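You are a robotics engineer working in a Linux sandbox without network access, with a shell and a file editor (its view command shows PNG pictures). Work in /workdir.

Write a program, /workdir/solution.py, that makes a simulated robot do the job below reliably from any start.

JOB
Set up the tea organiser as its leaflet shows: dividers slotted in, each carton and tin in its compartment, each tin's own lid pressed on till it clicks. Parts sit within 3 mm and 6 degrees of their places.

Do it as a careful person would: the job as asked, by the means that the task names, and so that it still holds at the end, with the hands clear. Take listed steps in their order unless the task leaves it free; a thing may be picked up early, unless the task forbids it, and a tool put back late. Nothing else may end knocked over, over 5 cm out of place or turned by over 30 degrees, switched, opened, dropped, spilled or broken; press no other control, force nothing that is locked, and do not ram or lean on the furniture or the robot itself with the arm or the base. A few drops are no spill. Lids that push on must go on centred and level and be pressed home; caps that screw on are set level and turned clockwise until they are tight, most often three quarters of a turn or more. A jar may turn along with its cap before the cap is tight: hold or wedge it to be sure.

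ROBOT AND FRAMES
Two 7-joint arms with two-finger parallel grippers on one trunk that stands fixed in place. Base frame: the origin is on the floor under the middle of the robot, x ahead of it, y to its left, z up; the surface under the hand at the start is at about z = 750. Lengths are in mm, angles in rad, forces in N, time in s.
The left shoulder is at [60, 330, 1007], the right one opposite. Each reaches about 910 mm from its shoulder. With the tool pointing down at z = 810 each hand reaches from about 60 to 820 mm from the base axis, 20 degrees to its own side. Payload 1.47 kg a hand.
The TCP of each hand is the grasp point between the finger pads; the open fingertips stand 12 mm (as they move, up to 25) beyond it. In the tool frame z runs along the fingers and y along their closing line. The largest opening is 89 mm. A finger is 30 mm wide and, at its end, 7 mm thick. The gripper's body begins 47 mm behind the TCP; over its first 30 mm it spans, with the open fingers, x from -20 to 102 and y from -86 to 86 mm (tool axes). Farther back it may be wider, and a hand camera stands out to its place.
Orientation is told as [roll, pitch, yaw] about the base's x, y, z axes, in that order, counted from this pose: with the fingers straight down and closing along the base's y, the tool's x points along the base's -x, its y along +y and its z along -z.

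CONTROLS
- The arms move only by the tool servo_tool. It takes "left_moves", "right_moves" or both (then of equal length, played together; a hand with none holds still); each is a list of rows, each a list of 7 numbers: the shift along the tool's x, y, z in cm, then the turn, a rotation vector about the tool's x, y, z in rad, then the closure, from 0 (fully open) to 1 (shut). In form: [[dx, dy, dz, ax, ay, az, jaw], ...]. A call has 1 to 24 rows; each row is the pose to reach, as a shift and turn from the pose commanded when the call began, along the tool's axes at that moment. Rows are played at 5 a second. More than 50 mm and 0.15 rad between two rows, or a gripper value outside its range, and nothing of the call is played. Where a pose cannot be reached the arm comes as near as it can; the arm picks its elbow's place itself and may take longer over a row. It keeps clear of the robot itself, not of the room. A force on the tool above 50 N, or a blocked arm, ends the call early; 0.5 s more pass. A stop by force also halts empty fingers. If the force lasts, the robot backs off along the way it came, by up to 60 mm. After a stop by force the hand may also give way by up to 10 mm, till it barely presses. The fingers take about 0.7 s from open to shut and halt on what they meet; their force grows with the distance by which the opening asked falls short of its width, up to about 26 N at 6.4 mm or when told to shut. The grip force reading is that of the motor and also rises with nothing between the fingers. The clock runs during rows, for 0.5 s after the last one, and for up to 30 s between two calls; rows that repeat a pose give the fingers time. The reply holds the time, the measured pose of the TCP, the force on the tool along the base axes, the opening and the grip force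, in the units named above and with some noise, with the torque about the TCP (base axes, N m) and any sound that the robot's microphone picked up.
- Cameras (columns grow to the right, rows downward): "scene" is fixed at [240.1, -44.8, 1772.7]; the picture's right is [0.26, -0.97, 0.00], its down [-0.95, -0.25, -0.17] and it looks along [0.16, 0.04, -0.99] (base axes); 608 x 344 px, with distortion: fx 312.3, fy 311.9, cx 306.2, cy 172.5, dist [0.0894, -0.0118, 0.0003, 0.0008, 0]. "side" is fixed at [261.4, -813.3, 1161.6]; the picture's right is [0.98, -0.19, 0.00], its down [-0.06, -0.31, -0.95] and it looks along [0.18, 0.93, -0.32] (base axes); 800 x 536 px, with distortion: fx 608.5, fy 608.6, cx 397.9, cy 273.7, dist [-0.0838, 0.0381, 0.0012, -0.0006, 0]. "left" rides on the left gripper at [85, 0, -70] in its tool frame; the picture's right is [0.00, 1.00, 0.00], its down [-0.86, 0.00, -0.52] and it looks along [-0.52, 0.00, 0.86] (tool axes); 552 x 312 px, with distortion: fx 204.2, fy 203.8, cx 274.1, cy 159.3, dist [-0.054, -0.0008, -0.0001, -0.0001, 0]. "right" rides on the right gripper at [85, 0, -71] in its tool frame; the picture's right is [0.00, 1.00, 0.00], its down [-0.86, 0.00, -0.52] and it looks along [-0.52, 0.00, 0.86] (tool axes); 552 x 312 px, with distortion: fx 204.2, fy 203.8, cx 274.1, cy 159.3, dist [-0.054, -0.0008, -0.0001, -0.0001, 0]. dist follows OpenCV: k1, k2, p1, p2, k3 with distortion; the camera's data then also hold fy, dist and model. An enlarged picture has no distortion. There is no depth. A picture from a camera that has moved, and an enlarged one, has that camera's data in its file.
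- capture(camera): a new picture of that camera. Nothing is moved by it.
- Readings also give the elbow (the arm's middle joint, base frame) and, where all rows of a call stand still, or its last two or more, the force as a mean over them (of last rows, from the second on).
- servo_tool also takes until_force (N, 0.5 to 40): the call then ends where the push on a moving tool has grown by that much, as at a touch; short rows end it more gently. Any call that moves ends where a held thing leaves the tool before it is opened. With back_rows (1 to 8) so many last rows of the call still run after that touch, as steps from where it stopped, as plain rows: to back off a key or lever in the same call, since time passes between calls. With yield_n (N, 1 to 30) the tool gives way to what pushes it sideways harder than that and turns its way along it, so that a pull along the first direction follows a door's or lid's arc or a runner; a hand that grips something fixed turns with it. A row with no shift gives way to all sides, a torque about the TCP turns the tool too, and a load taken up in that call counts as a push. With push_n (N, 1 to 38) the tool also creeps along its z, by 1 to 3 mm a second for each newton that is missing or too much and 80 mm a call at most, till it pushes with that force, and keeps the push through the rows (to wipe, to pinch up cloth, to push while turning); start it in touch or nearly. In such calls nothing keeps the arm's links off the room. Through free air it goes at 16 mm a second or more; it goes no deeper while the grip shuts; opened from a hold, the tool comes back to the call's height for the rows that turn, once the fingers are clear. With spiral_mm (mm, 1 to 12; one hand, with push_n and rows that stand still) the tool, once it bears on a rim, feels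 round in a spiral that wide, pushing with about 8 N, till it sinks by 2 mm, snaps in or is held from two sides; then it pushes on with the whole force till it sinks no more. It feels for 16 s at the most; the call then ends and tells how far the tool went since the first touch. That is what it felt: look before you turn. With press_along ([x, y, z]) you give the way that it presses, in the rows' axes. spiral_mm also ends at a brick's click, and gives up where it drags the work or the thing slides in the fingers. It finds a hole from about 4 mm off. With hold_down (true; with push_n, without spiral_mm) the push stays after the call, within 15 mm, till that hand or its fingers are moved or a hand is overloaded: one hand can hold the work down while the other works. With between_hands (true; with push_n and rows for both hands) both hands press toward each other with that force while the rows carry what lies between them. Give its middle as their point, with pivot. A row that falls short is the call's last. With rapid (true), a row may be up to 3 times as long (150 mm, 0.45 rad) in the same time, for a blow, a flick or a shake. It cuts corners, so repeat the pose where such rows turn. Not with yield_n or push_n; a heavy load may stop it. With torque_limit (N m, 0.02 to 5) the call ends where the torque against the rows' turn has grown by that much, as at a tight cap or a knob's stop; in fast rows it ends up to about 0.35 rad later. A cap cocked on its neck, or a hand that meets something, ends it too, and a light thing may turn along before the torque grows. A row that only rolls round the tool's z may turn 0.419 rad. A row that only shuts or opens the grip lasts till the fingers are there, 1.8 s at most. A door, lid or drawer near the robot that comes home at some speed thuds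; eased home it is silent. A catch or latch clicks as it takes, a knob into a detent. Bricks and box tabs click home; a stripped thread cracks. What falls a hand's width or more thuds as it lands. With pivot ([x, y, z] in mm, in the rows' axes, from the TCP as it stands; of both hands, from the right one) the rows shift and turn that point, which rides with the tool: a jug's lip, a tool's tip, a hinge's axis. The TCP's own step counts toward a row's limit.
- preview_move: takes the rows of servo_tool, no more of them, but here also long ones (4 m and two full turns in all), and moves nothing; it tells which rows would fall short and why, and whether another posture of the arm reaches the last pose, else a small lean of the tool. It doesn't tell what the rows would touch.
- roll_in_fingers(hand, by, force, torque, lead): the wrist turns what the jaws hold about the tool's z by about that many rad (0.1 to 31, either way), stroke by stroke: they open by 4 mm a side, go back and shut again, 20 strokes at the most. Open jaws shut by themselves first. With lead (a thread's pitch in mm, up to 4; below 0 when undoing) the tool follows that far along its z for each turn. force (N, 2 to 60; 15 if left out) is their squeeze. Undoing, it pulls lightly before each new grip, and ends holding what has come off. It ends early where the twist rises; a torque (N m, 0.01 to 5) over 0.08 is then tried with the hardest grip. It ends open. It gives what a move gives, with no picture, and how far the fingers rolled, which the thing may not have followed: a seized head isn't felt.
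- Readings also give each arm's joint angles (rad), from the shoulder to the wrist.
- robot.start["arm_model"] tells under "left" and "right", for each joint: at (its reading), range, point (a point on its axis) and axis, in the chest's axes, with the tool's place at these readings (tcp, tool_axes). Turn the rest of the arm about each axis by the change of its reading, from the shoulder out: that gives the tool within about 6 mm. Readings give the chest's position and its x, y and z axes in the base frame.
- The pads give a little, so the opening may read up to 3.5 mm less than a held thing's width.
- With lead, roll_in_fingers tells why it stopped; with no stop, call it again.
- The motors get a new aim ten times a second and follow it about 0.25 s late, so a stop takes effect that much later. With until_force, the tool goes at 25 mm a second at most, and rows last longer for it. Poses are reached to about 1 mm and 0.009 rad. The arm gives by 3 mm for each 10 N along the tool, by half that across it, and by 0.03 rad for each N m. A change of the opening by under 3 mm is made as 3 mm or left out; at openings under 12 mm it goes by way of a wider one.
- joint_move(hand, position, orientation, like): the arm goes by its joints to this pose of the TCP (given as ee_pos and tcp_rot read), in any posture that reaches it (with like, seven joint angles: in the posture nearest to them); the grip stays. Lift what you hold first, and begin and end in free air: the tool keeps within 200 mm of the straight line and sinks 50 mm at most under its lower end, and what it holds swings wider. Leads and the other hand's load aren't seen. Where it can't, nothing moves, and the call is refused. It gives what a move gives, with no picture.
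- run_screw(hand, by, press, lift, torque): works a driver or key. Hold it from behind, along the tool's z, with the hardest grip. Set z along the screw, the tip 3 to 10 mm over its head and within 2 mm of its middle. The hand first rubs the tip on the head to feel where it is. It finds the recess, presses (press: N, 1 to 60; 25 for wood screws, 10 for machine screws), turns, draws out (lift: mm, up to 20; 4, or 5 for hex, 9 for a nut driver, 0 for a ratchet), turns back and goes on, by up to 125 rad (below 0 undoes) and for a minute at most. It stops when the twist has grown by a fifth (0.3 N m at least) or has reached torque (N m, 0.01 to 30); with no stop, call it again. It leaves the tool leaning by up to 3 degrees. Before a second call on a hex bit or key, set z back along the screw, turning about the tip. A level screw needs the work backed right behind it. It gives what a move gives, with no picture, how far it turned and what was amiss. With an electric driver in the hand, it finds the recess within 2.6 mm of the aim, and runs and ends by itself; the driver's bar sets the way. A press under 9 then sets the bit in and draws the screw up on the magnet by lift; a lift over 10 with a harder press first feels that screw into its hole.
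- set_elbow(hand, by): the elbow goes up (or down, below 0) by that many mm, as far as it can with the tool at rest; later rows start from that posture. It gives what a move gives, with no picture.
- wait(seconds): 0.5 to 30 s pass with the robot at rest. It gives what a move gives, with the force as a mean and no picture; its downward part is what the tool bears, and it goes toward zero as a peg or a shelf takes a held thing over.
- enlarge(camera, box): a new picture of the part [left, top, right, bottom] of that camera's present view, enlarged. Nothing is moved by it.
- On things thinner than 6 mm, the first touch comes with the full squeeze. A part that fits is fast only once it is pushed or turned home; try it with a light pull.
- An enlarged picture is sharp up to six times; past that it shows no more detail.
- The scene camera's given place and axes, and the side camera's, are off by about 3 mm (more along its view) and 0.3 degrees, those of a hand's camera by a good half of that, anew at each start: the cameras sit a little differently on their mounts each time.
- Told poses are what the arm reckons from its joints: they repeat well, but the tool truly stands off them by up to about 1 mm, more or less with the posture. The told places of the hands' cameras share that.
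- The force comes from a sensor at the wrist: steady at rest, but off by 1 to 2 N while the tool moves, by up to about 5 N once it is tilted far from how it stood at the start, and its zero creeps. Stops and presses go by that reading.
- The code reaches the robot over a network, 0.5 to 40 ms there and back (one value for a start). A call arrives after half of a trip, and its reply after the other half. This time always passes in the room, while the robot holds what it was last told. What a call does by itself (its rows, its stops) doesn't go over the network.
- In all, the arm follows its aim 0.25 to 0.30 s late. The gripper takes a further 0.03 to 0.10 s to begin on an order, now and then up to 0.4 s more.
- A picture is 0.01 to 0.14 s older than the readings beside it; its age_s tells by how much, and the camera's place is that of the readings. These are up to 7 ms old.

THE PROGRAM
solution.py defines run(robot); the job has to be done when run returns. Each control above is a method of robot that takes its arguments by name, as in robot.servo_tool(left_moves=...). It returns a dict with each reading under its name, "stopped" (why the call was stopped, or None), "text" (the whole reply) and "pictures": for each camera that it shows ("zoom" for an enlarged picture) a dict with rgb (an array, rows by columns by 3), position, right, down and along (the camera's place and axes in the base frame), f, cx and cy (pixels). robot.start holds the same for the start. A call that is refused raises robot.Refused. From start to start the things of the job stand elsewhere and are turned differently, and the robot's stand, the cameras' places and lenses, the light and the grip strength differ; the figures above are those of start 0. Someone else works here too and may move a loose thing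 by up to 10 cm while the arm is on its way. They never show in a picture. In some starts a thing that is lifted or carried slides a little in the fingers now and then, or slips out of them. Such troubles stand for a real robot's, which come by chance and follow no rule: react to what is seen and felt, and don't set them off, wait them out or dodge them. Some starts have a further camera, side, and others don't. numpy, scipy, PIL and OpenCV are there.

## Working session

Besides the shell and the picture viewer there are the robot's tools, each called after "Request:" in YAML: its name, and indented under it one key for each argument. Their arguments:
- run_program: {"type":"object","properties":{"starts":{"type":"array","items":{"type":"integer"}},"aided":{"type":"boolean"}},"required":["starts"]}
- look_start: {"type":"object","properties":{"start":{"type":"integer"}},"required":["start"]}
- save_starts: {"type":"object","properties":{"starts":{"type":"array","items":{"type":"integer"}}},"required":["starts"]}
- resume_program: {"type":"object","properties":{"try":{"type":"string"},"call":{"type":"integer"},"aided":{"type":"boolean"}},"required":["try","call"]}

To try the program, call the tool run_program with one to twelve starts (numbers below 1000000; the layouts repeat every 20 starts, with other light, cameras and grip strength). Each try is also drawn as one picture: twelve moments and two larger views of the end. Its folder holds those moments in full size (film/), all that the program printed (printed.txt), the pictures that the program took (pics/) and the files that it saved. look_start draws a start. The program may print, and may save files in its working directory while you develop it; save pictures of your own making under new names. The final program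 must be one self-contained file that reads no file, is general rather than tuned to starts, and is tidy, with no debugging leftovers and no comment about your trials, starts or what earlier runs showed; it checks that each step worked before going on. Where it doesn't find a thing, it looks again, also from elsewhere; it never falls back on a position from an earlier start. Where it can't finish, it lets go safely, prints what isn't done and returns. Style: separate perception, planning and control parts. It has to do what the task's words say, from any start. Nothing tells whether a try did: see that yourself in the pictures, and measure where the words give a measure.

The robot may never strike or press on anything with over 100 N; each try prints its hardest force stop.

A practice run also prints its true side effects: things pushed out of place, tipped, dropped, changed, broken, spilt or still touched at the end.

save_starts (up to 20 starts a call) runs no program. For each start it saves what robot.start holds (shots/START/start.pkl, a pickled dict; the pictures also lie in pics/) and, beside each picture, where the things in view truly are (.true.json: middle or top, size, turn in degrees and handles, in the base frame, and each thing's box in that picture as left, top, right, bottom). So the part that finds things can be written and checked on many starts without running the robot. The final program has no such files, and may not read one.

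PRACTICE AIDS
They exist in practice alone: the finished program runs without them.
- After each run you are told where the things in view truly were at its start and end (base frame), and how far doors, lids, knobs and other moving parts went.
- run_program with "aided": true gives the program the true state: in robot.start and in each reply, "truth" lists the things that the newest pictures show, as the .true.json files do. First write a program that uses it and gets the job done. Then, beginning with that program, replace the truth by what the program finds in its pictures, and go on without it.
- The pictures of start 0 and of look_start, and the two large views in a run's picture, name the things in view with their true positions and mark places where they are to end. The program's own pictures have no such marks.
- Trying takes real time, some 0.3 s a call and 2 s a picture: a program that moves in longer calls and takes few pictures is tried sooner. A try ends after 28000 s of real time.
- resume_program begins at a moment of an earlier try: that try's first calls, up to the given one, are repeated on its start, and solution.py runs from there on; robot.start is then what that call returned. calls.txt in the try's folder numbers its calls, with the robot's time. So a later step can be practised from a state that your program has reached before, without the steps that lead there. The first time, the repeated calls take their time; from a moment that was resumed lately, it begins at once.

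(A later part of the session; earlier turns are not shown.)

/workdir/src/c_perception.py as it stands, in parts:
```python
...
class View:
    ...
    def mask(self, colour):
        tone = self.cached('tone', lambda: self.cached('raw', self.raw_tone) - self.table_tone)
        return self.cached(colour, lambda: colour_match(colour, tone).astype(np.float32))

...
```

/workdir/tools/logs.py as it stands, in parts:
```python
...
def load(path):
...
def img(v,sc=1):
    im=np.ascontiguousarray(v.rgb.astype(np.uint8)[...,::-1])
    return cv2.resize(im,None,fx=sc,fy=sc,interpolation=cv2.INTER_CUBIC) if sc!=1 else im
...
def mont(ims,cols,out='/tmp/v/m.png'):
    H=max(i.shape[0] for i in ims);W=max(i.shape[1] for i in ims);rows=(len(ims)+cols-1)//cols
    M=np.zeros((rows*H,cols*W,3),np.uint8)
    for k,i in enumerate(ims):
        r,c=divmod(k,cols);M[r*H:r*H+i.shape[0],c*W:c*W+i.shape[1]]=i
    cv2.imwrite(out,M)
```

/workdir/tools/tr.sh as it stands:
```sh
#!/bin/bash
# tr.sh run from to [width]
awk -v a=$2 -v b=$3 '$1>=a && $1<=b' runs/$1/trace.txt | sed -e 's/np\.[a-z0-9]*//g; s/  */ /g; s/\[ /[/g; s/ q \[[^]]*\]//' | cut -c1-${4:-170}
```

Request:
run_program:
  starts: [25,28,34,35,36,38]
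  aided: true

```text
start 25: the program ran to its end; ended at 650 s after 398 calls; force stops 0; side effects: none; picture: runs/032_start25/film.png
truly, at the start (base frame, mm): tea organiser middle [438.0, 8.0, 771.0], turned -83.0 degrees; long divider middle [320.0, -71.0, 772.0], turned -90.0 degrees; short divider middle [250.0, -72.0, 772.0], turned -90.0 degrees; short divider middle [285.0, -71.0, 772.0], turned -90.0 degrees; red tea tin middle [393.0, -162.0, 783.0], turned -34.0 degrees; green tea tin middle [261.0, -205.0, 783.0], turned -130.0 degrees; blue tea tin middle [494.0, -213.0, 783.0], turned -25.0 degrees; sugar carton middle [512.0, 201.0, 794.0], turned -80.0 degrees; stirrer carton middle [588.0, 105.0, 806.0], turned 39.0 degrees; sweetener carton middle [329.0, 211.0, 784.0], turned 38.0 degrees; red tin lid middle [611.0, -88.0, 755.0], turned -65.0 degrees; green tin lid middle [604.0, -210.0, 755.0], turned -14.0 degrees; blue tin lid middle [587.0, 6.0, 755.0], turned 2.0 degrees; medium paper cup middle [453.0, 315.0, 789.0], turned -70.0 degrees; small paper cup middle [560.0, 290.0, 780.0], turned 98.0 degrees; large paper cup middle [293.0, 340.0, 796.0], turned -43.0 degrees
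truly, at the end (base frame, mm): tea organiser middle [438.0, 8.0, 771.0], turned -83.0 degrees; long divider middle [438.0, 8.0, 774.0], turned -83.0 degrees; short divider middle [442.0, -24.0, 774.0], turned -173.0 degrees; short divider middle [434.0, 41.0, 774.0], turned -173.0 degrees; red tea tin middle [398.0, 69.0, 789.0], turned -82.0 degrees; green tea tin middle [406.0, 5.0, 789.0], turned -82.0 degrees; blue tea tin middle [413.0, -60.0, 789.0], turned -83.0 degrees; sugar carton middle [462.0, 76.0, 800.0], turned -83.0 degrees; stirrer carton middle [471.0, 11.0, 812.0], turned 7.0 degrees; sweetener carton middle [478.0, -52.0, 790.0], turned 7.0 degrees; red tin lid middle [398.0, 69.0, 819.0], turned -37.0 degrees; green tin lid middle [406.0, 5.0, 819.0], turned 14.0 degrees; blue tin lid middle [413.0, -60.0, 819.0], turned -12.0 degrees; medium paper cup middle [413.0, 410.0, 789.0], turned -43.0 degrees; small paper cup middle [288.0, 460.0, 780.0], turned -43.0 degrees; large paper cup middle [293.0, 340.0, 796.0], turned -43.0 degrees
GRADE n 12 worst 1.2 mm 1 deg
169 t0 stirrer carton it is not where it was seen
calls 397 setbacks 1 real 407

start 28: the program ran to its end; ended at 623 s after 396 calls; force stops 0; side effects: none; picture: runs/032_start28/film.png
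truly, at the start (base frame, mm): tea organiser middle [448.0, 51.0, 771.0], turned -89.0 degrees; long divider middle [329.0, 63.0, 772.0], turned -87.0 degrees; short divider middle [259.0, 60.0, 772.0], turned -87.0 degrees; short divider middle [294.0, 61.0, 772.0], turned -87.0 degrees; red tea tin middle [666.0, -169.0, 783.0], turned -76.0 degrees; green tea tin middle [325.0, -89.0, 783.0], turned -174.0 degrees; blue tea tin middle [455.0, -115.0, 783.0], turned -17.0 degrees; sugar carton middle [439.0, 215.0, 794.0], turned -91.0 degrees; stirrer carton middle [330.0, 232.0, 806.0], turned -144.0 degrees; sweetener carton middle [241.0, 268.0, 784.0], turned -3.0 degrees; red tin lid middle [576.0, 214.0, 755.0], turned -13.0 degrees; green tin lid middle [573.0, -123.0, 755.0], turned 61.0 degrees; blue tin lid middle [594.0, 10.0, 755.0], turned 171.0 degrees; medium paper cup middle [453.0, 365.0, 789.0], turned -70.0 degrees; small paper cup middle [560.0, 340.0, 780.0], turned 98.0 degrees; large paper cup middle [533.0, 440.0, 796.0], turned 98.0 degrees
truly, at the end (base frame, mm): tea organiser middle [448.0, 52.0, 771.0], turned -89.0 degrees; long divider middle [449.0, 52.0, 774.0], turned -89.0 degrees; short divider middle [449.0, 19.0, 774.0], turned 1.0 degrees; short divider middle [448.0, 84.0, 774.0], turned 1.0 degrees; red tea tin middle [416.0, 116.0, 789.0], turned -90.0 degrees; green tea tin middle [417.0, 52.0, 789.0], turned -89.0 degrees; blue tea tin middle [417.0, -14.0, 789.0], turned -89.0 degrees; sugar carton middle [480.0, 116.0, 800.0], turned -89.0 degrees; stirrer carton middle [482.0, 51.0, 812.0], turned -179.0 degrees; sweetener carton middle [482.0, -13.0, 790.0], turned 1.0 degrees; red tin lid middle [416.0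, 116.0, 819.0], turned -35.0 degrees; green tin lid middle [417.0, 52.0, 819.0], turned 84.0 degrees; blue tin lid middle [417.0, -14.0, 819.0], turned 157.0 degrees; large paper cup middle [293.0, 390.0, 796.0], turned -43.0 degrees; medium paper cup middle [413.0, 460.0, 789.0], turned -43.0 degrees; small paper cup middle [288.0, 510.0, 780.0], turned -43.0 degrees
truly, parts that move: pizza box right front ear turns from 90 (shut) to 0 (open) degrees: -0 at the start, -0 to -0 on the way, -0 at the end
GRADE n 12 worst 2.2 mm 1 deg

calls 395 setbacks 0 real 399

start 34: the program ran to its end; ended at 662 s after 402 calls; force stops 0; side effects: none; picture: runs/032_start34/film.png
truly, at the start (base frame, mm): tea organiser middle [553.0, 50.0, 771.0], turned -90.0 degrees; long divider middle [409.0, 51.0, 772.0], turned -98.0 degrees; short divider middle [340.0, 61.0, 772.0], turned -98.0 degrees; short divider middle [374.0, 56.0, 772.0], turned -98.0 degrees; red tea tin middle [462.0, -110.0, 783.0], turned -59.0 degrees; green tea tin middle [363.0, -199.0, 783.0], turned -85.0 degrees; blue tea tin middle [369.0, -106.0, 783.0], turned -90.0 degrees; sugar carton middle [486.0, 247.0, 794.0], turned 121.0 degrees; stirrer carton middle [575.0, 203.0, 806.0], turned -161.0 degrees; sweetener carton middle [374.0, 254.0, 784.0], turned -49.0 degrees; red tin lid middle [643.0, -140.0, 755.0], turned -21.0 degrees; green tin lid middle [675.0, 114.0, 755.0], turned -91.0 degrees; blue tin lid middle [686.0, 212.0, 755.0], turned 134.0 degrees; large paper cup middle [393.0, 390.0, 796.0], turned -43.0 degrees; medium paper cup middle [553.0, 365.0, 789.0], turned -70.0 degrees; medium paper cup middle [513.0, 460.0, 789.0], turned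 -43.0 degrees
truly, at the end (base frame, mm): tea organiser middle [554.0, 50.0, 771.0], turned -90.0 degrees; long divider middle [554.0, 50.0, 774.0], turned -90.0 degrees; short divider middle [554.0, 18.0, 774.0], turned 0.0 degrees; short divider middle [554.0, 82.0, 774.0], turned 0.0 degrees; red tea tin middle [522.0, 116.0, 789.0], turned -91.0 degrees; green tea tin middle [522.0, 50.0, 789.0], turned -89.0 degrees; blue tea tin middle [522.0, -16.0, 789.0], turned -88.0 degrees; sugar carton middle [586.0, 114.0, 800.0], turned 91.0 degrees; stirrer carton middle [587.0, 49.0, 812.0], turned 180.0 degrees; sweetener carton middle [586.0, -14.0, 790.0], turned -90.0 degrees; red tin lid middle [522.0, 116.0, 819.0], turned 9.0 degrees; green tin lid middle [522.0, 50.0, 819.0], turned -105.0 degrees; blue tin lid middle [522.0, -16.0, 819.0], turned 111.0 degrees; large paper cup middle [393.0, 390.0, 796.0], turned -43.0 degrees; small paper cup middle [388.0, 510.0, 780.0], turned -43.0 degrees; medium paper cup middle [513.0, 460.0, 789.0], turned -43.0 degrees
truly, parts that move: pizza box right front ear turns from 90 (shut) to 0 (open) degrees: -0 at the start, -0 to -0 on the way, -0 at the end
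GRADE n 12 worst 1.1 mm 2 deg

calls 401 setbacks 0 real 421

start 35: the program ran to its end; ended at 710 s after 358 calls; force stops 0; side effects: stack large1 broken; stack large1 was pushed out of place; picture: runs/032_start35/film.png
truly, at the start (base frame, mm): tea organiser middle [445.0, 10.0, 771.0], turned -94.0 degrees; long divider middle [312.0, 55.0, 772.0], turned -80.0 degrees; short divider middle [243.0, 43.0, 772.0], turned -80.0 degrees; short divider middle [277.0, 49.0, 772.0], turned -80.0 degrees; red tea tin middle [377.0, -198.0, 783.0], turned -31.0 degrees; green tea tin middle [286.0, -114.0, 783.0], turned 36.0 degrees; blue tea tin middle [494.0, -172.0, 783.0], turned -31.0 degrees; sugar carton middle [411.0, 199.0, 794.0], turned 74.0 degrees; stirrer carton middle [589.0, 165.0, 806.0], turned 35.0 degrees; sweetener carton middle [327.0, 216.0, 784.0], turned -75.0 degrees; red tin lid middle [579.0, -118.0, 755.0], turned -107.0 degrees; green tin lid middle [597.0, -201.0, 755.0], turned -103.0 degrees; blue tin lid middle [606.0, 70.0, 755.0], turned 2.0 degrees; medium paper cup middle [453.0, 315.0, 789.0], turned -70.0 degrees; large paper cup middle [533.0, 390.0, 796.0], turned 98.0 degrees; small paper cup middle [560.0, 290.0, 780.0], turned 98.0 degrees
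truly, at the end (base frame, mm): tea organiser middle [445.0, 9.0, 771.0], turned -94.0 degrees; long divider middle [445.0, 9.0, 774.0], turned -94.0 degrees; short divider middle [443.0, -23.0, 774.0], turned -4.0 degrees; short divider middle [447.0, 42.0, 774.0], turned -4.0 degrees; red tea tin middle [377.0, -198.0, 783.0], turned -31.0 degrees; green tea tin middle [286.0, -114.0, 783.0], turned 36.0 degrees; blue tea tin middle [494.0, -172.0, 783.0], turned -31.0 degrees; sugar carton middle [418.0, 193.0, 794.0], turned 88.0 degrees; stirrer carton middle [589.0, 165.0, 806.0], turned 35.0 degrees; sweetener carton middle [472.0, -58.0, 790.0], turned -94.0 degrees; red tin lid middle [579.0, -118.0, 755.0], turned -107.0 degrees; green tin lid middle [597.0, -201.0, 755.0], turned -103.0 degrees; blue tin lid middle [606.0, 70.0, 755.0], turned 2.0 degrees; medium paper cup middle [413.0, 410.0, 789.0], turned -43.0 degrees; small paper cup middle [288.0, 460.0, 780.0], turned -43.0 degrees; large paper cup middle [368.0, 286.0, 796.0], turned -28.0 degrees
Stopped (sugar carton: the fingers did not close on it). Not done: sugar carton, stirrer carton, green tin, red tin, blue tin, green lid, red lid, blue lid.
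OFF red tea tin [276.2 -20.9  -6. ] 63.0
OFF green tea tin [ 133.8 -117.5   -6. ] 130.0
OFF blue tea tin [112.1  94.   -6. ] 63.0
OFF sugar carton [-116.7  -72.3   -6. ] 2.0
OFF stirrer carton [-165.7  100.3   -6. ] 39.0
OFF red tin lid [182.3 175.  -64. ] 7.429633029810848e-17
OFF green tin lid [198.9 198.8 -64. ] 1.0671122239834649e-16
OFF blue tin lid [-137.1  188.9  -64. ] 3.081802641280039e-15
GRADE n 12 worst 288.4 mm 130 deg
173 t268 sugar carton the fingers did not close on it
192 t0 sugar carton it is far from where it was
223 t416 sugar carton the fingers did not close on it
238 t450 sugar carton the fingers did not close on it
253 t486 sugar carton the fingers did not close on it
calls 357 setbacks 11 real 479

start 36: the program ran to its end; ended at 649 s after 407 calls; force stops 0; side effects: none; picture: runs/032_start36/film.png
truly, at the start (base frame, mm): tea organiser middle [455.0, -57.0, 771.0], turned -85.0 degrees; long divider middle [304.0, -18.0, 772.0], turned -93.0 degrees; short divider middle [234.0, -14.0, 772.0], turned -93.0 degrees; short divider middle [269.0, -16.0, 772.0], turned -93.0 degrees; red tea tin middle [356.0, -234.0, 783.0], turned 11.0 degrees; green tea tin middle [268.0, -254.0, 783.0], turned 177.0 degrees; blue tea tin middle [474.0, -230.0, 783.0], turned 25.0 degrees; sugar carton middle [404.0, 165.0, 794.0], turned -173.0 degrees; stirrer carton middle [608.0, 72.0, 806.0], turned -18.0 degrees; sweetener carton middle [309.0, 180.0, 784.0], turned -168.0 degrees; red tin lid middle [586.0, -166.0, 755.0], turned -78.0 degrees; green tin lid middle [610.0, -15.0, 755.0], turned -21.0 degrees; blue tin lid middle [521.0, 144.0, 755.0], turned 171.0 degrees; medium paper cup middle [453.0, 265.0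, 789.0], turned -70.0 degrees; small paper cup middle [560.0, 240.0, 780.0], turned 98.0 degrees; large paper cup middle [293.0, 290.0, 796.0], turned -43.0 degrees
truly, at the end (base frame, mm): tea organiser middle [455.0, -57.0, 771.0], turned -85.0 degrees; long divider middle [455.0, -57.0, 774.0], turned -85.0 degrees; short divider middle [459.0, -89.0, 774.0], turned -175.0 degrees; short divider middle [452.0, -24.0, 774.0], turned -175.0 degrees; red tea tin middle [418.0, 6.0, 789.0], turned -84.0 degrees; green tea tin middle [424.0, -59.0, 789.0], turned -86.0 degrees; blue tea tin middle [429.0, -124.0, 789.0], turned -84.0 degrees; sugar carton middle [482.0, 10.0, 800.0], turned -175.0 degrees; stirrer carton middle [488.0, -55.0, 812.0], turned 5.0 degrees; sweetener carton middle [494.0, -120.0, 790.0], turned -175.0 degrees; red tin lid middle [418.0, 6.0, 819.0], turned -50.0 degrees; green tin lid middle [424.0, -59.0, 819.0], turned 29.0 degrees; blue tin lid middle [429.0, -124.0, 819.0], turned 147.0 degrees; small paper cup middle [288.0, 410.0, 780.0], turned -43.0 degrees; medium paper cup middle [413.0, 360.0, 789.0], turned -43.0 degrees; large paper cup middle [293.0, 545.0, 783.0], turned 47.0 degrees
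GRADE n 12 worst 1.6 mm 1 deg

calls 406 setbacks 0 real 418

start 38: the program ran to its end; ended at 645 s after 399 calls; force stops 0; side effects: none; picture: runs/032_start38/film.png
truly, at the start (base frame, mm): tea organiser middle [482.0, -43.0, 771.0], turned -83.0 degrees; long divider middle [361.0, -24.0, 772.0], turned -89.0 degrees; short divider middle [291.0, -25.0, 772.0], turned -89.0 degrees; short divider middle [326.0, -25.0, 772.0], turned -89.0 degrees; red tea tin middle [308.0, -191.0, 783.0], turned 107.0 degrees; green tea tin middle [339.0, -272.0, 783.0], turned -8.0 degrees; blue tea tin middle [583.0, -225.0, 783.0], turned 35.0 degrees; sugar carton middle [451.0, 121.0, 794.0], turned -88.0 degrees; stirrer carton middle [555.0, 139.0, 806.0], turned -130.0 degrees; sweetener carton middle [313.0, 168.0, 784.0], turned 112.0 degrees; red tin lid middle [629.0, -137.0, 755.0], turned -107.0 degrees; green tin lid middle [462.0, -254.0, 755.0], turned -65.0 degrees; blue tin lid middle [623.0, -21.0, 755.0], turned -3.0 degrees; large paper cup middle [343.0, 290.0, 796.0], turned -43.0 degrees; medium paper cup middle [503.0, 265.0, 789.0], turned -70.0 degrees; medium paper cup middle [463.0, 360.0, 789.0], turned -43.0 degrees
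truly, at the end (base frame, mm): tea organiser middle [483.0, -42.0, 771.0], turned -83.0 degrees; long divider middle [483.0, -42.0, 774.0], turned -83.0 degrees; short divider middle [487.0, -74.0, 774.0], turned -173.0 degrees; short divider middle [479.0, -10.0, 774.0], turned -173.0 degrees; red tea tin middle [444.0, 19.0, 789.0], turned -84.0 degrees; green tea tin middle [451.0, -47.0, 789.0], turned -83.0 degrees; blue tea tin middle [460.0, -111.0, 789.0], turned -84.0 degrees; sugar carton middle [507.0, 26.0, 800.0], turned -83.0 degrees; stirrer carton middle [515.0, -40.0, 812.0], turned -173.0 degrees; sweetener carton middle [523.0, -104.0, 790.0], turned 98.0 degrees; red tin lid middle [444.0, 19.0, 819.0], turned -85.0 degrees; green tin lid middle [451.0, -47.0, 819.0], turned -42.0 degrees; blue tin lid middle [460.0, -111.0, 819.0], turned -5.0 degrees; small paper cup middle [338.0, 410.0, 780.0], turned -43.0 degrees; large paper cup middle [343.0, 545.0, 783.0], turned 47.0 degrees; large paper cup middle [343.0, 290.0, 796.0], turned -43.0 degrees
GRADE n 12 worst 2.0 mm 1 deg

calls 398 setbacks 0 real 402
```

View /workdir/runs/032_start35/film.png

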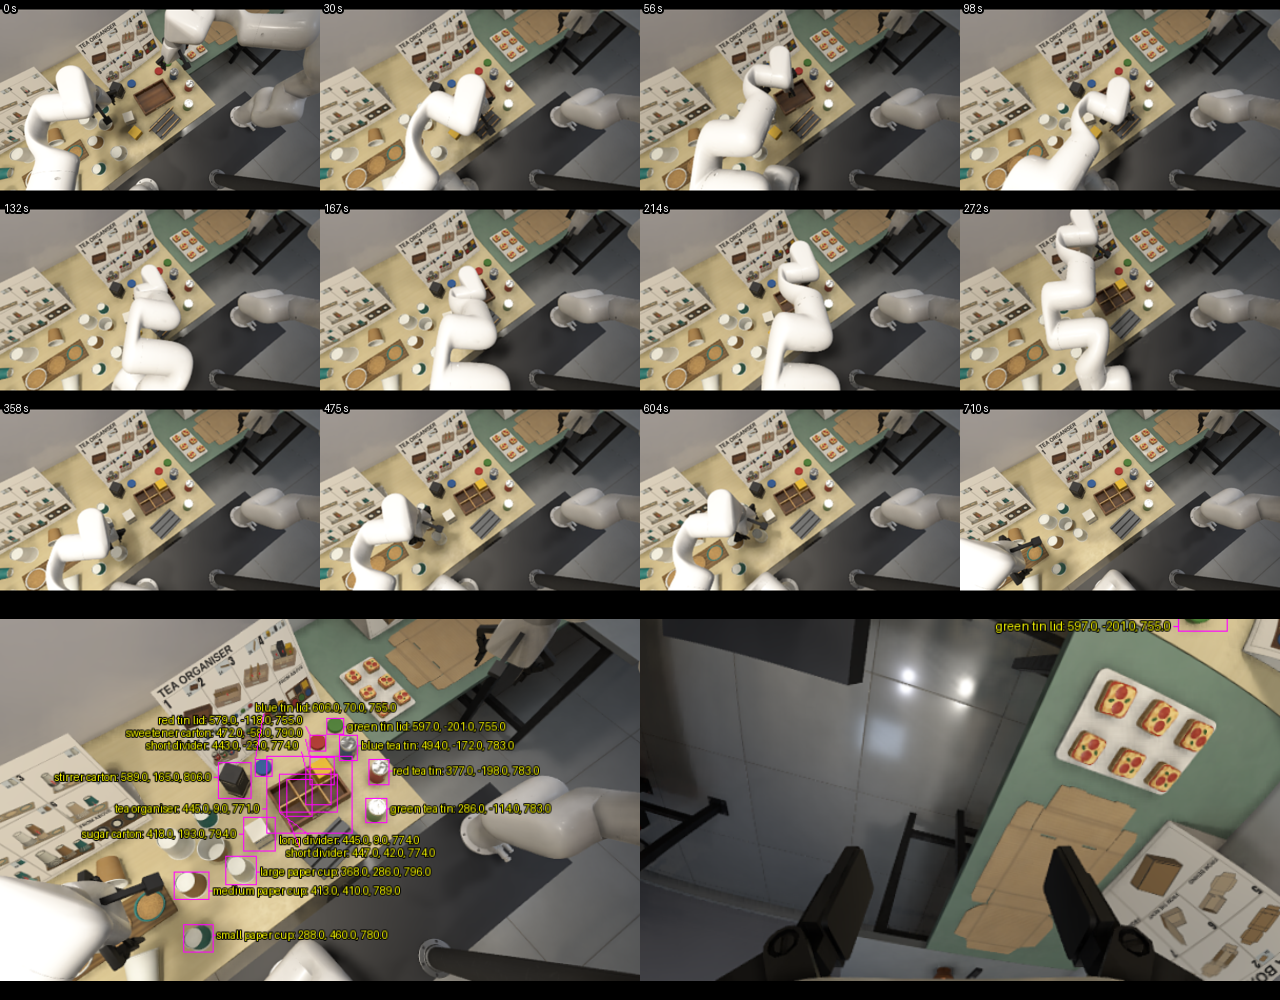

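```bash
cd /workdir && grep -n "find \|plan_move\|REFIND\|FAILED" runs/032_start35/trace.txt | cut -c1-200 | head -40; tools/tr.sh 032_start35 160 195 200
```

```text
8:12 t0 find organiser(443.4 8.4 750.0|86.0 t0.0) -> True
38:44 t0 find stand(276.3 48.8 750.0|99.8 t0.0) -> True
40:44 t0 find green lid(596.7 -201.9 750.0|-0.1 t0.0) -> True
42:44 t0 find red lid(579.2 -118.8 750.0|-0.0 t0.0) -> True
44:44 t0 find blue lid(606.2 69.2 750.0|0.1 t0.0) -> True
46:44 t0 find green tin(285.0 -115.1 750.0|0.4 t0.0) -> True
48:44 t0 find red tin(375.7 -199.5 750.0|0.1 t0.0) -> True
50:44 t0 find blue tin(493.5 -173.8 750.0|0.3 t0.0) -> True
52:44 t0 find sweetener carton(327.3 215.2 750.0|14.4 t0.0) -> True
54:44 t0 find stirrer carton(589.3 164.3 750.0|34.3 t0.0) -> True
56:44 t0 find sugar carton(704.5 18.4 750.0|-0.4 t0.0) -> True
60:44 t0 plan_move long divider(310.8 54.8 754.0|99.8 t0.0) -> plan L w5 gap 4.5 grip(10.5 -0.0 43.1|180.0 t180.0) dir[ 0.  0. -1.]
125:89 t0 plan_move left short divider(276.3 48.8 754.0|99.8 t0.0) -> plan L w5 gap 4.5 grip(22.0 0.0 43.1|-0.0 t180.0) dir[ 0.  0. -1.]
166:116 t0 plan_move right short divider(241.8 42.8 754.0|99.8 t0.0) -> plan L w5 gap 4.5 grip(22.0 0.0 43.1|-0.0 t180.0) dir[ 0.  0. -1.]
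211:146 t0 plan_move sweetener carton(327.3 215.2 750.0|14.4 t0.0) -> plan L w52 gap 5.0 grip(0.0 0.0 66.8|-0.0 t180.0) dir[ 0.  0. -1.]
244:166 t0 plan_move sugar carton(704.5 18.4 750.0|-0.4 t0.0) -> None
257:173 t268 MOVE FAILED sugar carton the fingers did not close on it
265:181 t0 REFIND sugar carton(704.5 18.4 750.0|-0.4 t0.0) False in None 10s err [ 286.5 -174.6    0. ] true [418.0, 193.0, 794.0] 88.0 0
273:192 t0 REFIND sugar carton(287.8 331.1 752.7|-175.5 t5.2) True in None 25s err [-129.9  142.1    2.5] true [418.0, 193.0, 794.0] 88.0 0
275:192 t0 MOVE FAILED sugar carton it is far from where it was
282:199 t0 REFIND sugar carton(285.7 351.3 747.1|-95.7 t9.9) True in None 8s err [-128.1  152.    -3.5] true [418.0, 193.0, 794.0] 88.0 0
309:216 t0 REFIND sugar carton(351.1 296.4 753.4|-53.7 t6.2) True in None 9s err [-62.5 105.2   3.1] true [418.0, 193.0, 794.0] 88.0 0
323:223 t416 MOVE FAILED sugar carton the fingers did not close on it
331:231 t0 REFIND sugar carton(351.7 297.6 746.1|-53.7 t6.3) True in None 9s err [-61.6 105.3  -4.1] true [418.0, 193.0, 794.0] 88.0 0
345:238 t450 MOVE FAILED sugar carton the fingers did not close on it
353:246 t0 REFIND sugar carton(352.4 297.3 746.0|-52.4 t6.8) True in None 9s err [-60.4 104.6  -4.3] true [418.0, 193.0, 794.0] 88.0 0
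367:253 t486 MOVE FAILED sugar carton the fingers did not close on it
375:261 t0 REFIND sugar carton(354.6 294.8 746.0|-51.9 t6.4) True in None 8s err [-58.5 102.3  -4.2] true [418.0, 193.0, 794.0] 88.0 0
389:268 t518 MOVE FAILED sugar carton the fingers did not close on it
397:276 t0 REFIND sugar carton(357.5 289.8 746.3|-53.7 t6.8) True in None 8s err [-55.6  98.5  -4. ] true [418.0, 193.0, 794.0] 88.0 0
411:283 t550 MOVE FAILED sugar carton the fingers did not close on it
419:291 t0 REFIND sugar carton(358.4 288.3 746.8|-54.2 t7.4) True in None 8s err [-54.   96.2  -3.5] true [418.0, 193.0, 794.0] 88.0 0
435:299 t583 MOVE FAILED sugar carton the fingers did not close on it
443:307 t0 REFIND sugar carton(358.5 287.2 747.0|-52.3 t8.7) True in None 7s err [-52.9  94.5  -3.5] true [418.0, 193.0, 794.0] 88.0 0
459:315 t616 MOVE FAILED sugar carton the fingers did not close on it
467:323 t0 REFIND sugar carton(361.2 285.8 746.7|-53.1 t7.8) True in None 9s err [-50.8  92.8  -3.7] true [418.0, 193.0, 794.0] 88.0 0
483:331 t654 MOVE FAILED sugar carton the fingers did not close on it
491:339 t0 REFIND sugar carton(366.5 280.7 752.5|36.4 t5.0) True in None 9s err [-48.2  89.6   2.3] true [418.0, 193.0, 794.0] 88.0 0
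509:348 t688 MOVE FAILED sugar carton the fingers did not close on it
517:356 t0 REFIND sugar carton(368.0 279.9 752.5|33.6 t4.7) True in None 9s err [-46.7  88.1   2.4] true [418.0, 193.0, 794.0] 88.0 0
160 t0 locate_held -> fit(472.4 -57.2 801.5|-4.1 t0.1) s1.00 n62
160 t0 LOAD sweetener carton change [-0. -0. -0. -0. -0. 0.] err [0.5 -0.2 -0.5] tilt 0 0.1
161 t0 sight organiser(445.3 9.2 750.0|-94.1 t0.0) -> True
161 t0 misfit [-0.68 -0.66 -0.55 1. -0.99 -0.36]
162 t249 s l 3 {'until_force': 4.0} [471.3, -57.2, 833.2] [0.001, -0.002, -0.068] w 50.8 F [-0.4, -0.2, -0.2] [0.0, -0.03, 0.0] 
163 t252 s l 16 {'until_force': 3.0} [471.8, -58.2, 822.5] [0.001, -0.002, -0.068] w 50.8 F [-0.4, -0.5, 0.4] [0.01, -0.08, 0.0] stopped in row 11 (left hand): the force on the tool changed by as much
163 t252 put left -> None
164 t253 s l 2 [471.8, -58.2, 822.5] [0.001, -0.002, -0.068] w 56.7 F [-0.5, -0.2, 0.2] [0.01, -0.06, 0.0] 
165 t255 s l 5 [471.7, -57.6, 949.3] [0.0, -0.002, -0.068] w 56.7 F [-0.5, -0.3, 0.3] [0.02, -0.05, 0.0] 
166 t0 sight sweetener carton(472.3 -57.8 756.0|-4.1 t0.0) -> True
166 t0 bring_home sweetener carton(472.3 -57.8 756.0|-4.1 t0.0) -> None
166 t0 plan_move sugar carton(704.5 18.4 750.0|-0.4 t0.0) -> None
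166 t0 plan_rescue sugar carton(704.5 18.4 750.0|-0.4 t0.0) -> plan L w52 gap 3.3 grip(-29.6 0.0 77.3|-0.0 t165.0) dir[0.26 0. -0.97]
167 t257 j l 0 [663.1, 18.3, 948.9] [0.0, -0.262, -0.009] w 56.7 F [-0.5, -0.2, 0.1] [0.01, -0.06, 0.0] 
167 t257 reach_for sugar carton(704.5 18.4 750.0|-0.4 t0.0) -> left
168 t258 s l 2 [663.7, 19.1, 948.9] [0.0, -0.263, -0.007] w 59.7 F [-0.5, -0.1, 0.2] [0.01, -0.06, 0.0] 
169 t262 s l 2 {'until_force': 4.0} [663.0, 18.8, 870.2] [0.0, -0.262, -0.007] w 59.7 F [-0.6, -0.3, 0.6] [0.03, -0.04, 0.01] 
169 t262 misfit [-0.36 -0.11 0. -0.16 0.2 -0.59]
170 t264 s l 2 {'until_force': 4.0} [674.4, 19.1, 827.6] [0.0, -0.262, -0.007] w 59.7 F [-0.7, -0.2, 0.5] [0.01, -0.08, 0.01] 
171 t266 s l 2 [674.4, 19.1, 827.7] [0.0, -0.262, -0.007] w 0.0 F [-0.6, -0.1, 0.5] [0.0, -0.07, 0.0] 
172 t267 s l 2 [674.4, 19.1, 827.7] [0.0, -0.262, -0.007] w 58.1 F [-0.7, -0.2, 0.4] [0.02, -0.08, 0.01] 
173 t268 s l 3 [663.2, 18.7, 870.4] [0.0, -0.263, -0.007] w 58.1 F [-0.5, -0.2, 0.4] [0.01, -0.05, 0.01] 
173 t268 take left sugar carton(704.5 18.4 750.0|-0.4 t0.0) SETBACK the fingers did not close on it
173 t268 rescue sugar carton(704.5 18.4 750.0|-0.4 t0.0) SETBACK the fingers did not close on it
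173 t268 MOVE FAILED sugar carton the fingers did not close on it
174 t269 s l 3 [663.3, 17.9, 949.5] [0.0, -0.263, -0.007] w 58.1 F [-0.5, -0.3, 0.4] [0.02, -0.06, 0.01] 
175 t271 s l 2 [663.4, 18.8, 948.7] [0.0, -0.263, -0.007] w 88.8 F [-0.5, -0.1, 0.5] [-0.01, -0.06, 0.01] 
176 t272 j l 0 [617.7, 16.2, 969.2] [-0.002, -0.003, 0.532] w 88.8 F [-0.7, -0.1, 0.2] [-0.01, -0.1, -0.01] 
178 t275 j l 0 [636.3, 51.5, 969.1] [0.002, -0.002, 2.693] w 88.8 F [-0.7, -0.4, 0.4] [0.03, -0.1, 0.0] 
180 t278 j l 0 [652.5, 88.2, 968.5] [0.0, -0.004, -1.433] w 88.8 F [-0.7, -0.1, 0.3] [-0.01, -0.09, 0.01] 
181 t0 look_around left -> 
181 t0 sight organiser(444.5 10.2 750.0|-94.1 t0.0) -> True
181 t0 REFIND sugar carton(704.5 18.4 750.0|-0.4 t0.0) False in None 10s err [286.5 -174.6 0. ] true [418.0, 193.0, 794.0] 88.0 0
182 t290 j l 0 [339.8, 470.3, 1059.9] [-0.005, -0.002, -0.576] w 88.8 F [-0.5, -0.2, 0.3] [0.01, -0.06, 0.0] 
184 t294 j r 0 [469.7, -270.1, 1060.3] [0.0, 0.003, 1.574] w 88.8 F [0.3, 0.2, 0.1] [-0.02, 0.05, 0.0] 
186 t299 j r 0 [274.4, -110.2, 1060.0] [0.0, 0.0, 0.0] w 88.8 F [0.4, 0.1, 0.1] [-0.01, 0.06, 0.0] 
188 t303 j r 0 [339.6, -469.9, 1060.0] [0.0, 0.0, -1.257] w 88.8 F [0.4, 0.1, 0.2] [-0.02, 0.06, 0.0] 
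189 t306 j l 0 [470.2, 270.2, 1060.4] [0.0, 0.003, -1.572] w 88.8 F [-0.9, -0.1, 0.5] [-0.02, -0.1, 0.0] 
191 t312 j l 0 [274.5, 110.1, 1060.1] [0.0, 0.004, 0.002] w 88.8 F [-0.7, -0.3, 0.3] [0.02, -0.08, -0.01] 
192 t0 sight organiser(444.0 8.6 750.0|-93.9 t0.0) -> True
192 t0 REFIND sugar carton(287.8 331.1 752.7|-175.5 t5.2) True in None 25s err [-129.9 142.1 2.5] true [418.0, 193.0, 794.0] 88.0 0
192 t0 look_for sugar carton(287.8 331.1 752.7|-175.5 t5.2) SETBACK it is far from where it was
192 t0 MOVE FAILED sugar carton it is far from where it was
193 t338 s l 2 [274.7, 110.2, 1060.1] [0.0, 0.004, 0.004] w 88.8 F [-0.6, -0.1, 0.3] [-0.01, -0.07, -0.01] 
194 t340 j l 0 [315.7, 280.7, 969.6] [0.003, 0.002, 0.852] w 88.8 F [-0.5, 0.0, 0.2] [-0.02, -0.06, -0.01] 
```

```bash
cd /workdir && ls tools; cat tools/logs.py | head -60; cat tools/t_plan2.py
```

```text
build.py
data.py
divs.py
ed.py
explib.py
joints.py
logs.py
mont.py
rs.sh
t_any.py
t_cases.py
t_plan.py
t_plan2.py
t_search.py
t_survey.py
t_survey2.py
t_tones.py
tr.sh
x_collect.py
x_debug.py
x_drop.py
x_motion.py
x_press.py
x_probe.py
import sys,pickle,numpy as np,cv2
sys.path.insert(0,'/workdir/src')
from c_perception import *
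np.set_printoptions(precision=3,suppress=True,linewidth=200)
def load(path):
    L,T=pickle.load(open(path,'rb'));V=[]
    for d in L:
        v=View.__new__(View);v.__dict__.update(d);v._cache={}
        v.told=Pose(*d['told']);v.camera=Pose(*d['camera']) if 'camera' in d else v.told;v.rgb=d['rgb'].astype(np.float32)
        v.blockers=[Solid(*b) for b in d['blockers']]
        if 'tool' in d:v.tool=Pose(*d['tool'])
        V.append(v)
    return V,T
def tpose(t): return Pose.level(*t['centre'][:2],t['foot_top_z'][0],np.radians(t['yaw']))
def th(T,n): return [t for t in T if t['name']==n][0]
def img(v,sc=1):
    im=np.ascontiguousarray(v.rgb.astype(np.uint8)[...,::-1])
    return cv2.resize(im,None,fx=sc,fy=sc,interpolation=cv2.INTER_CUBIC) if sc!=1 else im
def dots(im,px,sc=1,col=(0,255,255),r=1):
    for p in px.reshape(-1,2):
        if np.all(np.abs(p)<1e4): cv2.circle(im,tuple(np.round(((p+0.5)*sc-0.5)*16).astype(int)),int(r*16),col,-1,cv2.LINE_AA,4)
def mont(ims,cols,out='/tmp/v/m.png'):
    H=max(i.shape[0] for i in ims);W=max(i.shape[1] for i in ims);rows=(len(ims)+cols-1)//cols
    M=np.zeros((rows*H,cols*W,3),np.uint8)
    for k,i in enumerate(ims):
        r,c=divmod(k,cols);M[r*H:r*H+i.shape[0],c*W:c*W+i.shape[1]]=i
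    cv2.imwrite(out,M)
import sys,time,glob,os;sys.path.insert(0,'/workdir/tools')
from logs import *
from d_planning import *
from t_survey import tname
arms=[Arm(-1),Arm(1)]
def cache():
    out={}
    for f in sorted(glob.glob('/workdir/runs/*/log.pkl')):
        n=int(f.split('start')[1].split('/')[0]);L,T=pickle.load(open(f,'rb'))
        if T and len(L)>8: out[n]=([L[3]]+[d for d in L[:9] if d['tag']=='overview'],T+[t for d in L[:9] for t in d.get('truth') or []])
    pickle.dump(out,open('/tmp/surveys.pkl','wb'))
def scene(n,D):
    import data
    L,_=D[n];V=[]
    for d in L:
        v=View.__new__(View);v.__dict__.update(d);v._cache={};v.told=Pose(*d['told']);v.camera=Pose(*d['camera']);v.rgb=d['rgb'].astype(np.float32);v.blockers=[Solid(*b) for b in d['blockers']];V.append(v)
    T=list({(t['name'],tuple(t['centre'])):t for t in D[n][1]}.values());S=Scene()
    sh=sorted([t for t in T if t['name']=='short divider'],key=lambda t:-t['centre'][0])
    for p in S.parts:
        if p.kind=='stand': p.pose=tpose(sh[0]).at_height(750)
        elif 'short' in p.name: p.pose=tpose(sh[-(p.name[0]=='r')])
        else: p.pose=tpose(th(T,tname(p)))
    S.find_table(V);S.map_clutter(V);return S
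def plot(S):
    im=np.full((360,450,3),255,np.uint8);ob=S.obstacles();ob=ob[np.argsort(ob[:,2])]
    for x,y,z in ob:
        h=int(np.clip((z-750)*2.2,0,255));cv2.circle(im,(int(250-y/2),int(445-x/2)),1,(255-h,80,h),-1)
    return im
def plans(S):
    out=[]
    for p in S.parts[5:]:
        pl=plan_move(S,p,arms,[])
        if pl is None: out.append(p.name+' NONE');p.pose=p.home.pose@p.place;continue
        a,b=p.pose@pl.grip,p.home.pose@pl.seat@pl.grip
        r=[clearance(a,pl.width+4.6,S.obstacles(p)),clearance(b,pl.width+4.6,S.obstacles(p,p.home))]
        out.append('%s%d/%d%s'%('RL'[pl.arm.side>0],*np.floor(r),'' if pl.grip.tilt<0.01 else '(%.2f)'%pl.grip.tilt))
        p.pose=p.home.pose@pl.seat
    return ' '.join(out)
def one(n):
    S=scene(n,pickle.load(open('/tmp/surveys.pkl','rb')));im=plot(S);cv2.putText(im,str(n),(5,350),0,0.8,(0,0,0),2)
    for p in S.parts[2:5]: p.pose=p.home.pose@p.place
    return im,'%d %s'%(n,plans(S))
if __name__=='__main__':
    if 'cache' in sys.argv: cache()
    from multiprocessing import Pool
    R=Pool(2).map(one,sorted(pickle.load(open('/tmp/surveys.pkl','rb'))),1)
    print(*[r[1] for r in R],sep='\n');os.makedirs('/tmp/v',exist_ok=True);mont([r[0][:300,:400] for r in R],5)
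```

```bash
cd /workdir && ls runs/*/log.pkl | wc -l; ls -d runs/*/ | awk -F/ '{print $2}' | tr '\n' ' '; du -sh runs; df -h /workdir | tail -1; nproc
```

```text
51
018_start2 018_start3 018_start4 018_start5 018_start6 018_start7 019_start3 020_start3 021_start3 022_start10 022_start11 022_start12 022_start13 022_start14 022_start15 022_start16 022_start17 022_start18 022_start19 022_start8 022_start9 023_start12 023_start18 023_start9 024_start0 024_start1 024_start2 024_start4 025_start0 026_start0 026_start1 026_start2 026_start4 027_start0 027_start1 027_start4 027_start5 028_start23 028_start26 028_start27 028_start30 028_start31 028_start33 029_start21 029_start22 029_start30 029_start31 029_start37 029_start47 030_start24 030_start25 030_start28 030_start29 030_start30 030_start32 031_start28 032_start25 032_start28 032_start34 032_start35 032_start36 032_start38 5.5G	runs
/dev/vda        252G  7.7G   74G  10% /
2
```

```bash
cd /workdir && cat tools/t_survey2.py; cat tools/data.py; ls shots | tr '\n' ' '; cat > /tmp/v1.py <<'E'
import sys;sys.path.insert(0,'/workdir/tools')
from logs import *
V,T=load('/workdir/runs/032_start35/log.pkl')
VV=[V[3]]+[v for v in V[:9] if v.tag=='overview']
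print([(v.call,v.tag,v.hand) for v in V[:18]])
ims=[]
for v in VV:
    a=img(v);m=(v.mask('white')*255).astype(np.uint8);b=cv2.cvtColor(m,cv2.COLOR_GRAY2BGR)
    ims+=[a[:312,:552],b[:312,:552]]
mont(ims,2)
E
mkdir -p /tmp/v; python3 /tmp/v1.py
```

```text
import sys,glob,time;sys.path.insert(0,'/workdir/tools')
from logs import *
from t_survey import err,draw
ims=[]
for d in sys.argv[1:]:
    try: V,T=load(d+'/log.pkl')
    except Exception: continue
    vs=[v for v in V if v.table_tone is not None and v.call<14]
    S=Scene();S.find_table(vs);S.find(S.organiser,vs);t0=time.time();out=[]
    for p in sorted(S.of_kind('stand', 'lid', 'tin', 'carton'), key=lambda part: part.colour == 'white'):
        ok=S.find(p,vs);e=err(p,T)
        out.append('%s'%(ok if e is None else abs(e[:2]).max()))
    print(d[-7:],*out,'%.1f'%((time.time()-t0)))
    S.find_dividers(vs);S.map_clutter(vs);im=draw(S,T)
    G=grid(np.arange(160,860,4.),np.arange(-440,440,4.),[750.]).reshape(-1,3);G=G[abs(S.table.distance(G))<2]
    for q in G: cv2.circle(im,(int(440-q[1]),int(860-q[0])),1,(0,150,0),-1)
    ims.append(cv2.resize(im,None,fx=.55,fy=.55,interpolation=cv2.INTER_AREA))
mont(ims,4)
import pickle, json, glob, numpy as np
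def truth(i):
    th={}
    for f in glob.glob(f'/workdir/shots/{i}/pics/*.true.json'):
        for t in json.load(open(f))['things']: th[(t['name'],tuple(t['centre']))]=t
    return list(th.values())
def start(i): return pickle.load(open(f'/workdir/shots/{i}/start.pkl','rb'))
def one(T,n): return [t for t in T if t['name']==n][0]
0 1 10 11 12 13 14 15 16 17 18 19 2 20 21 22 23 24 25 26 27 28 29 3 30 31 32 33 34 35 36 37 38 39 4 5 6 7 8 9 [(0, '', None), (0, '', None), (2, '', None), (3, '', None), (5, 'overview', 'right'), (7, 'overview', 'right'), (10, 'overview', 'left'), (12, 'overview', 'left'), (15, 'calibrate', 'left'), (19, 'calibrate', 'left'), (23, 'calibrate', 'left'), (27, 'calibrate', 'left'), (32, 'calibrate', 'right'), (36, 'calibrate', 'right'), (40, 'calibrate', 'right'), (44, 'calibrate', 'right'), (48, 'watch', 'left'), (51, 'watch', 'left')]
```

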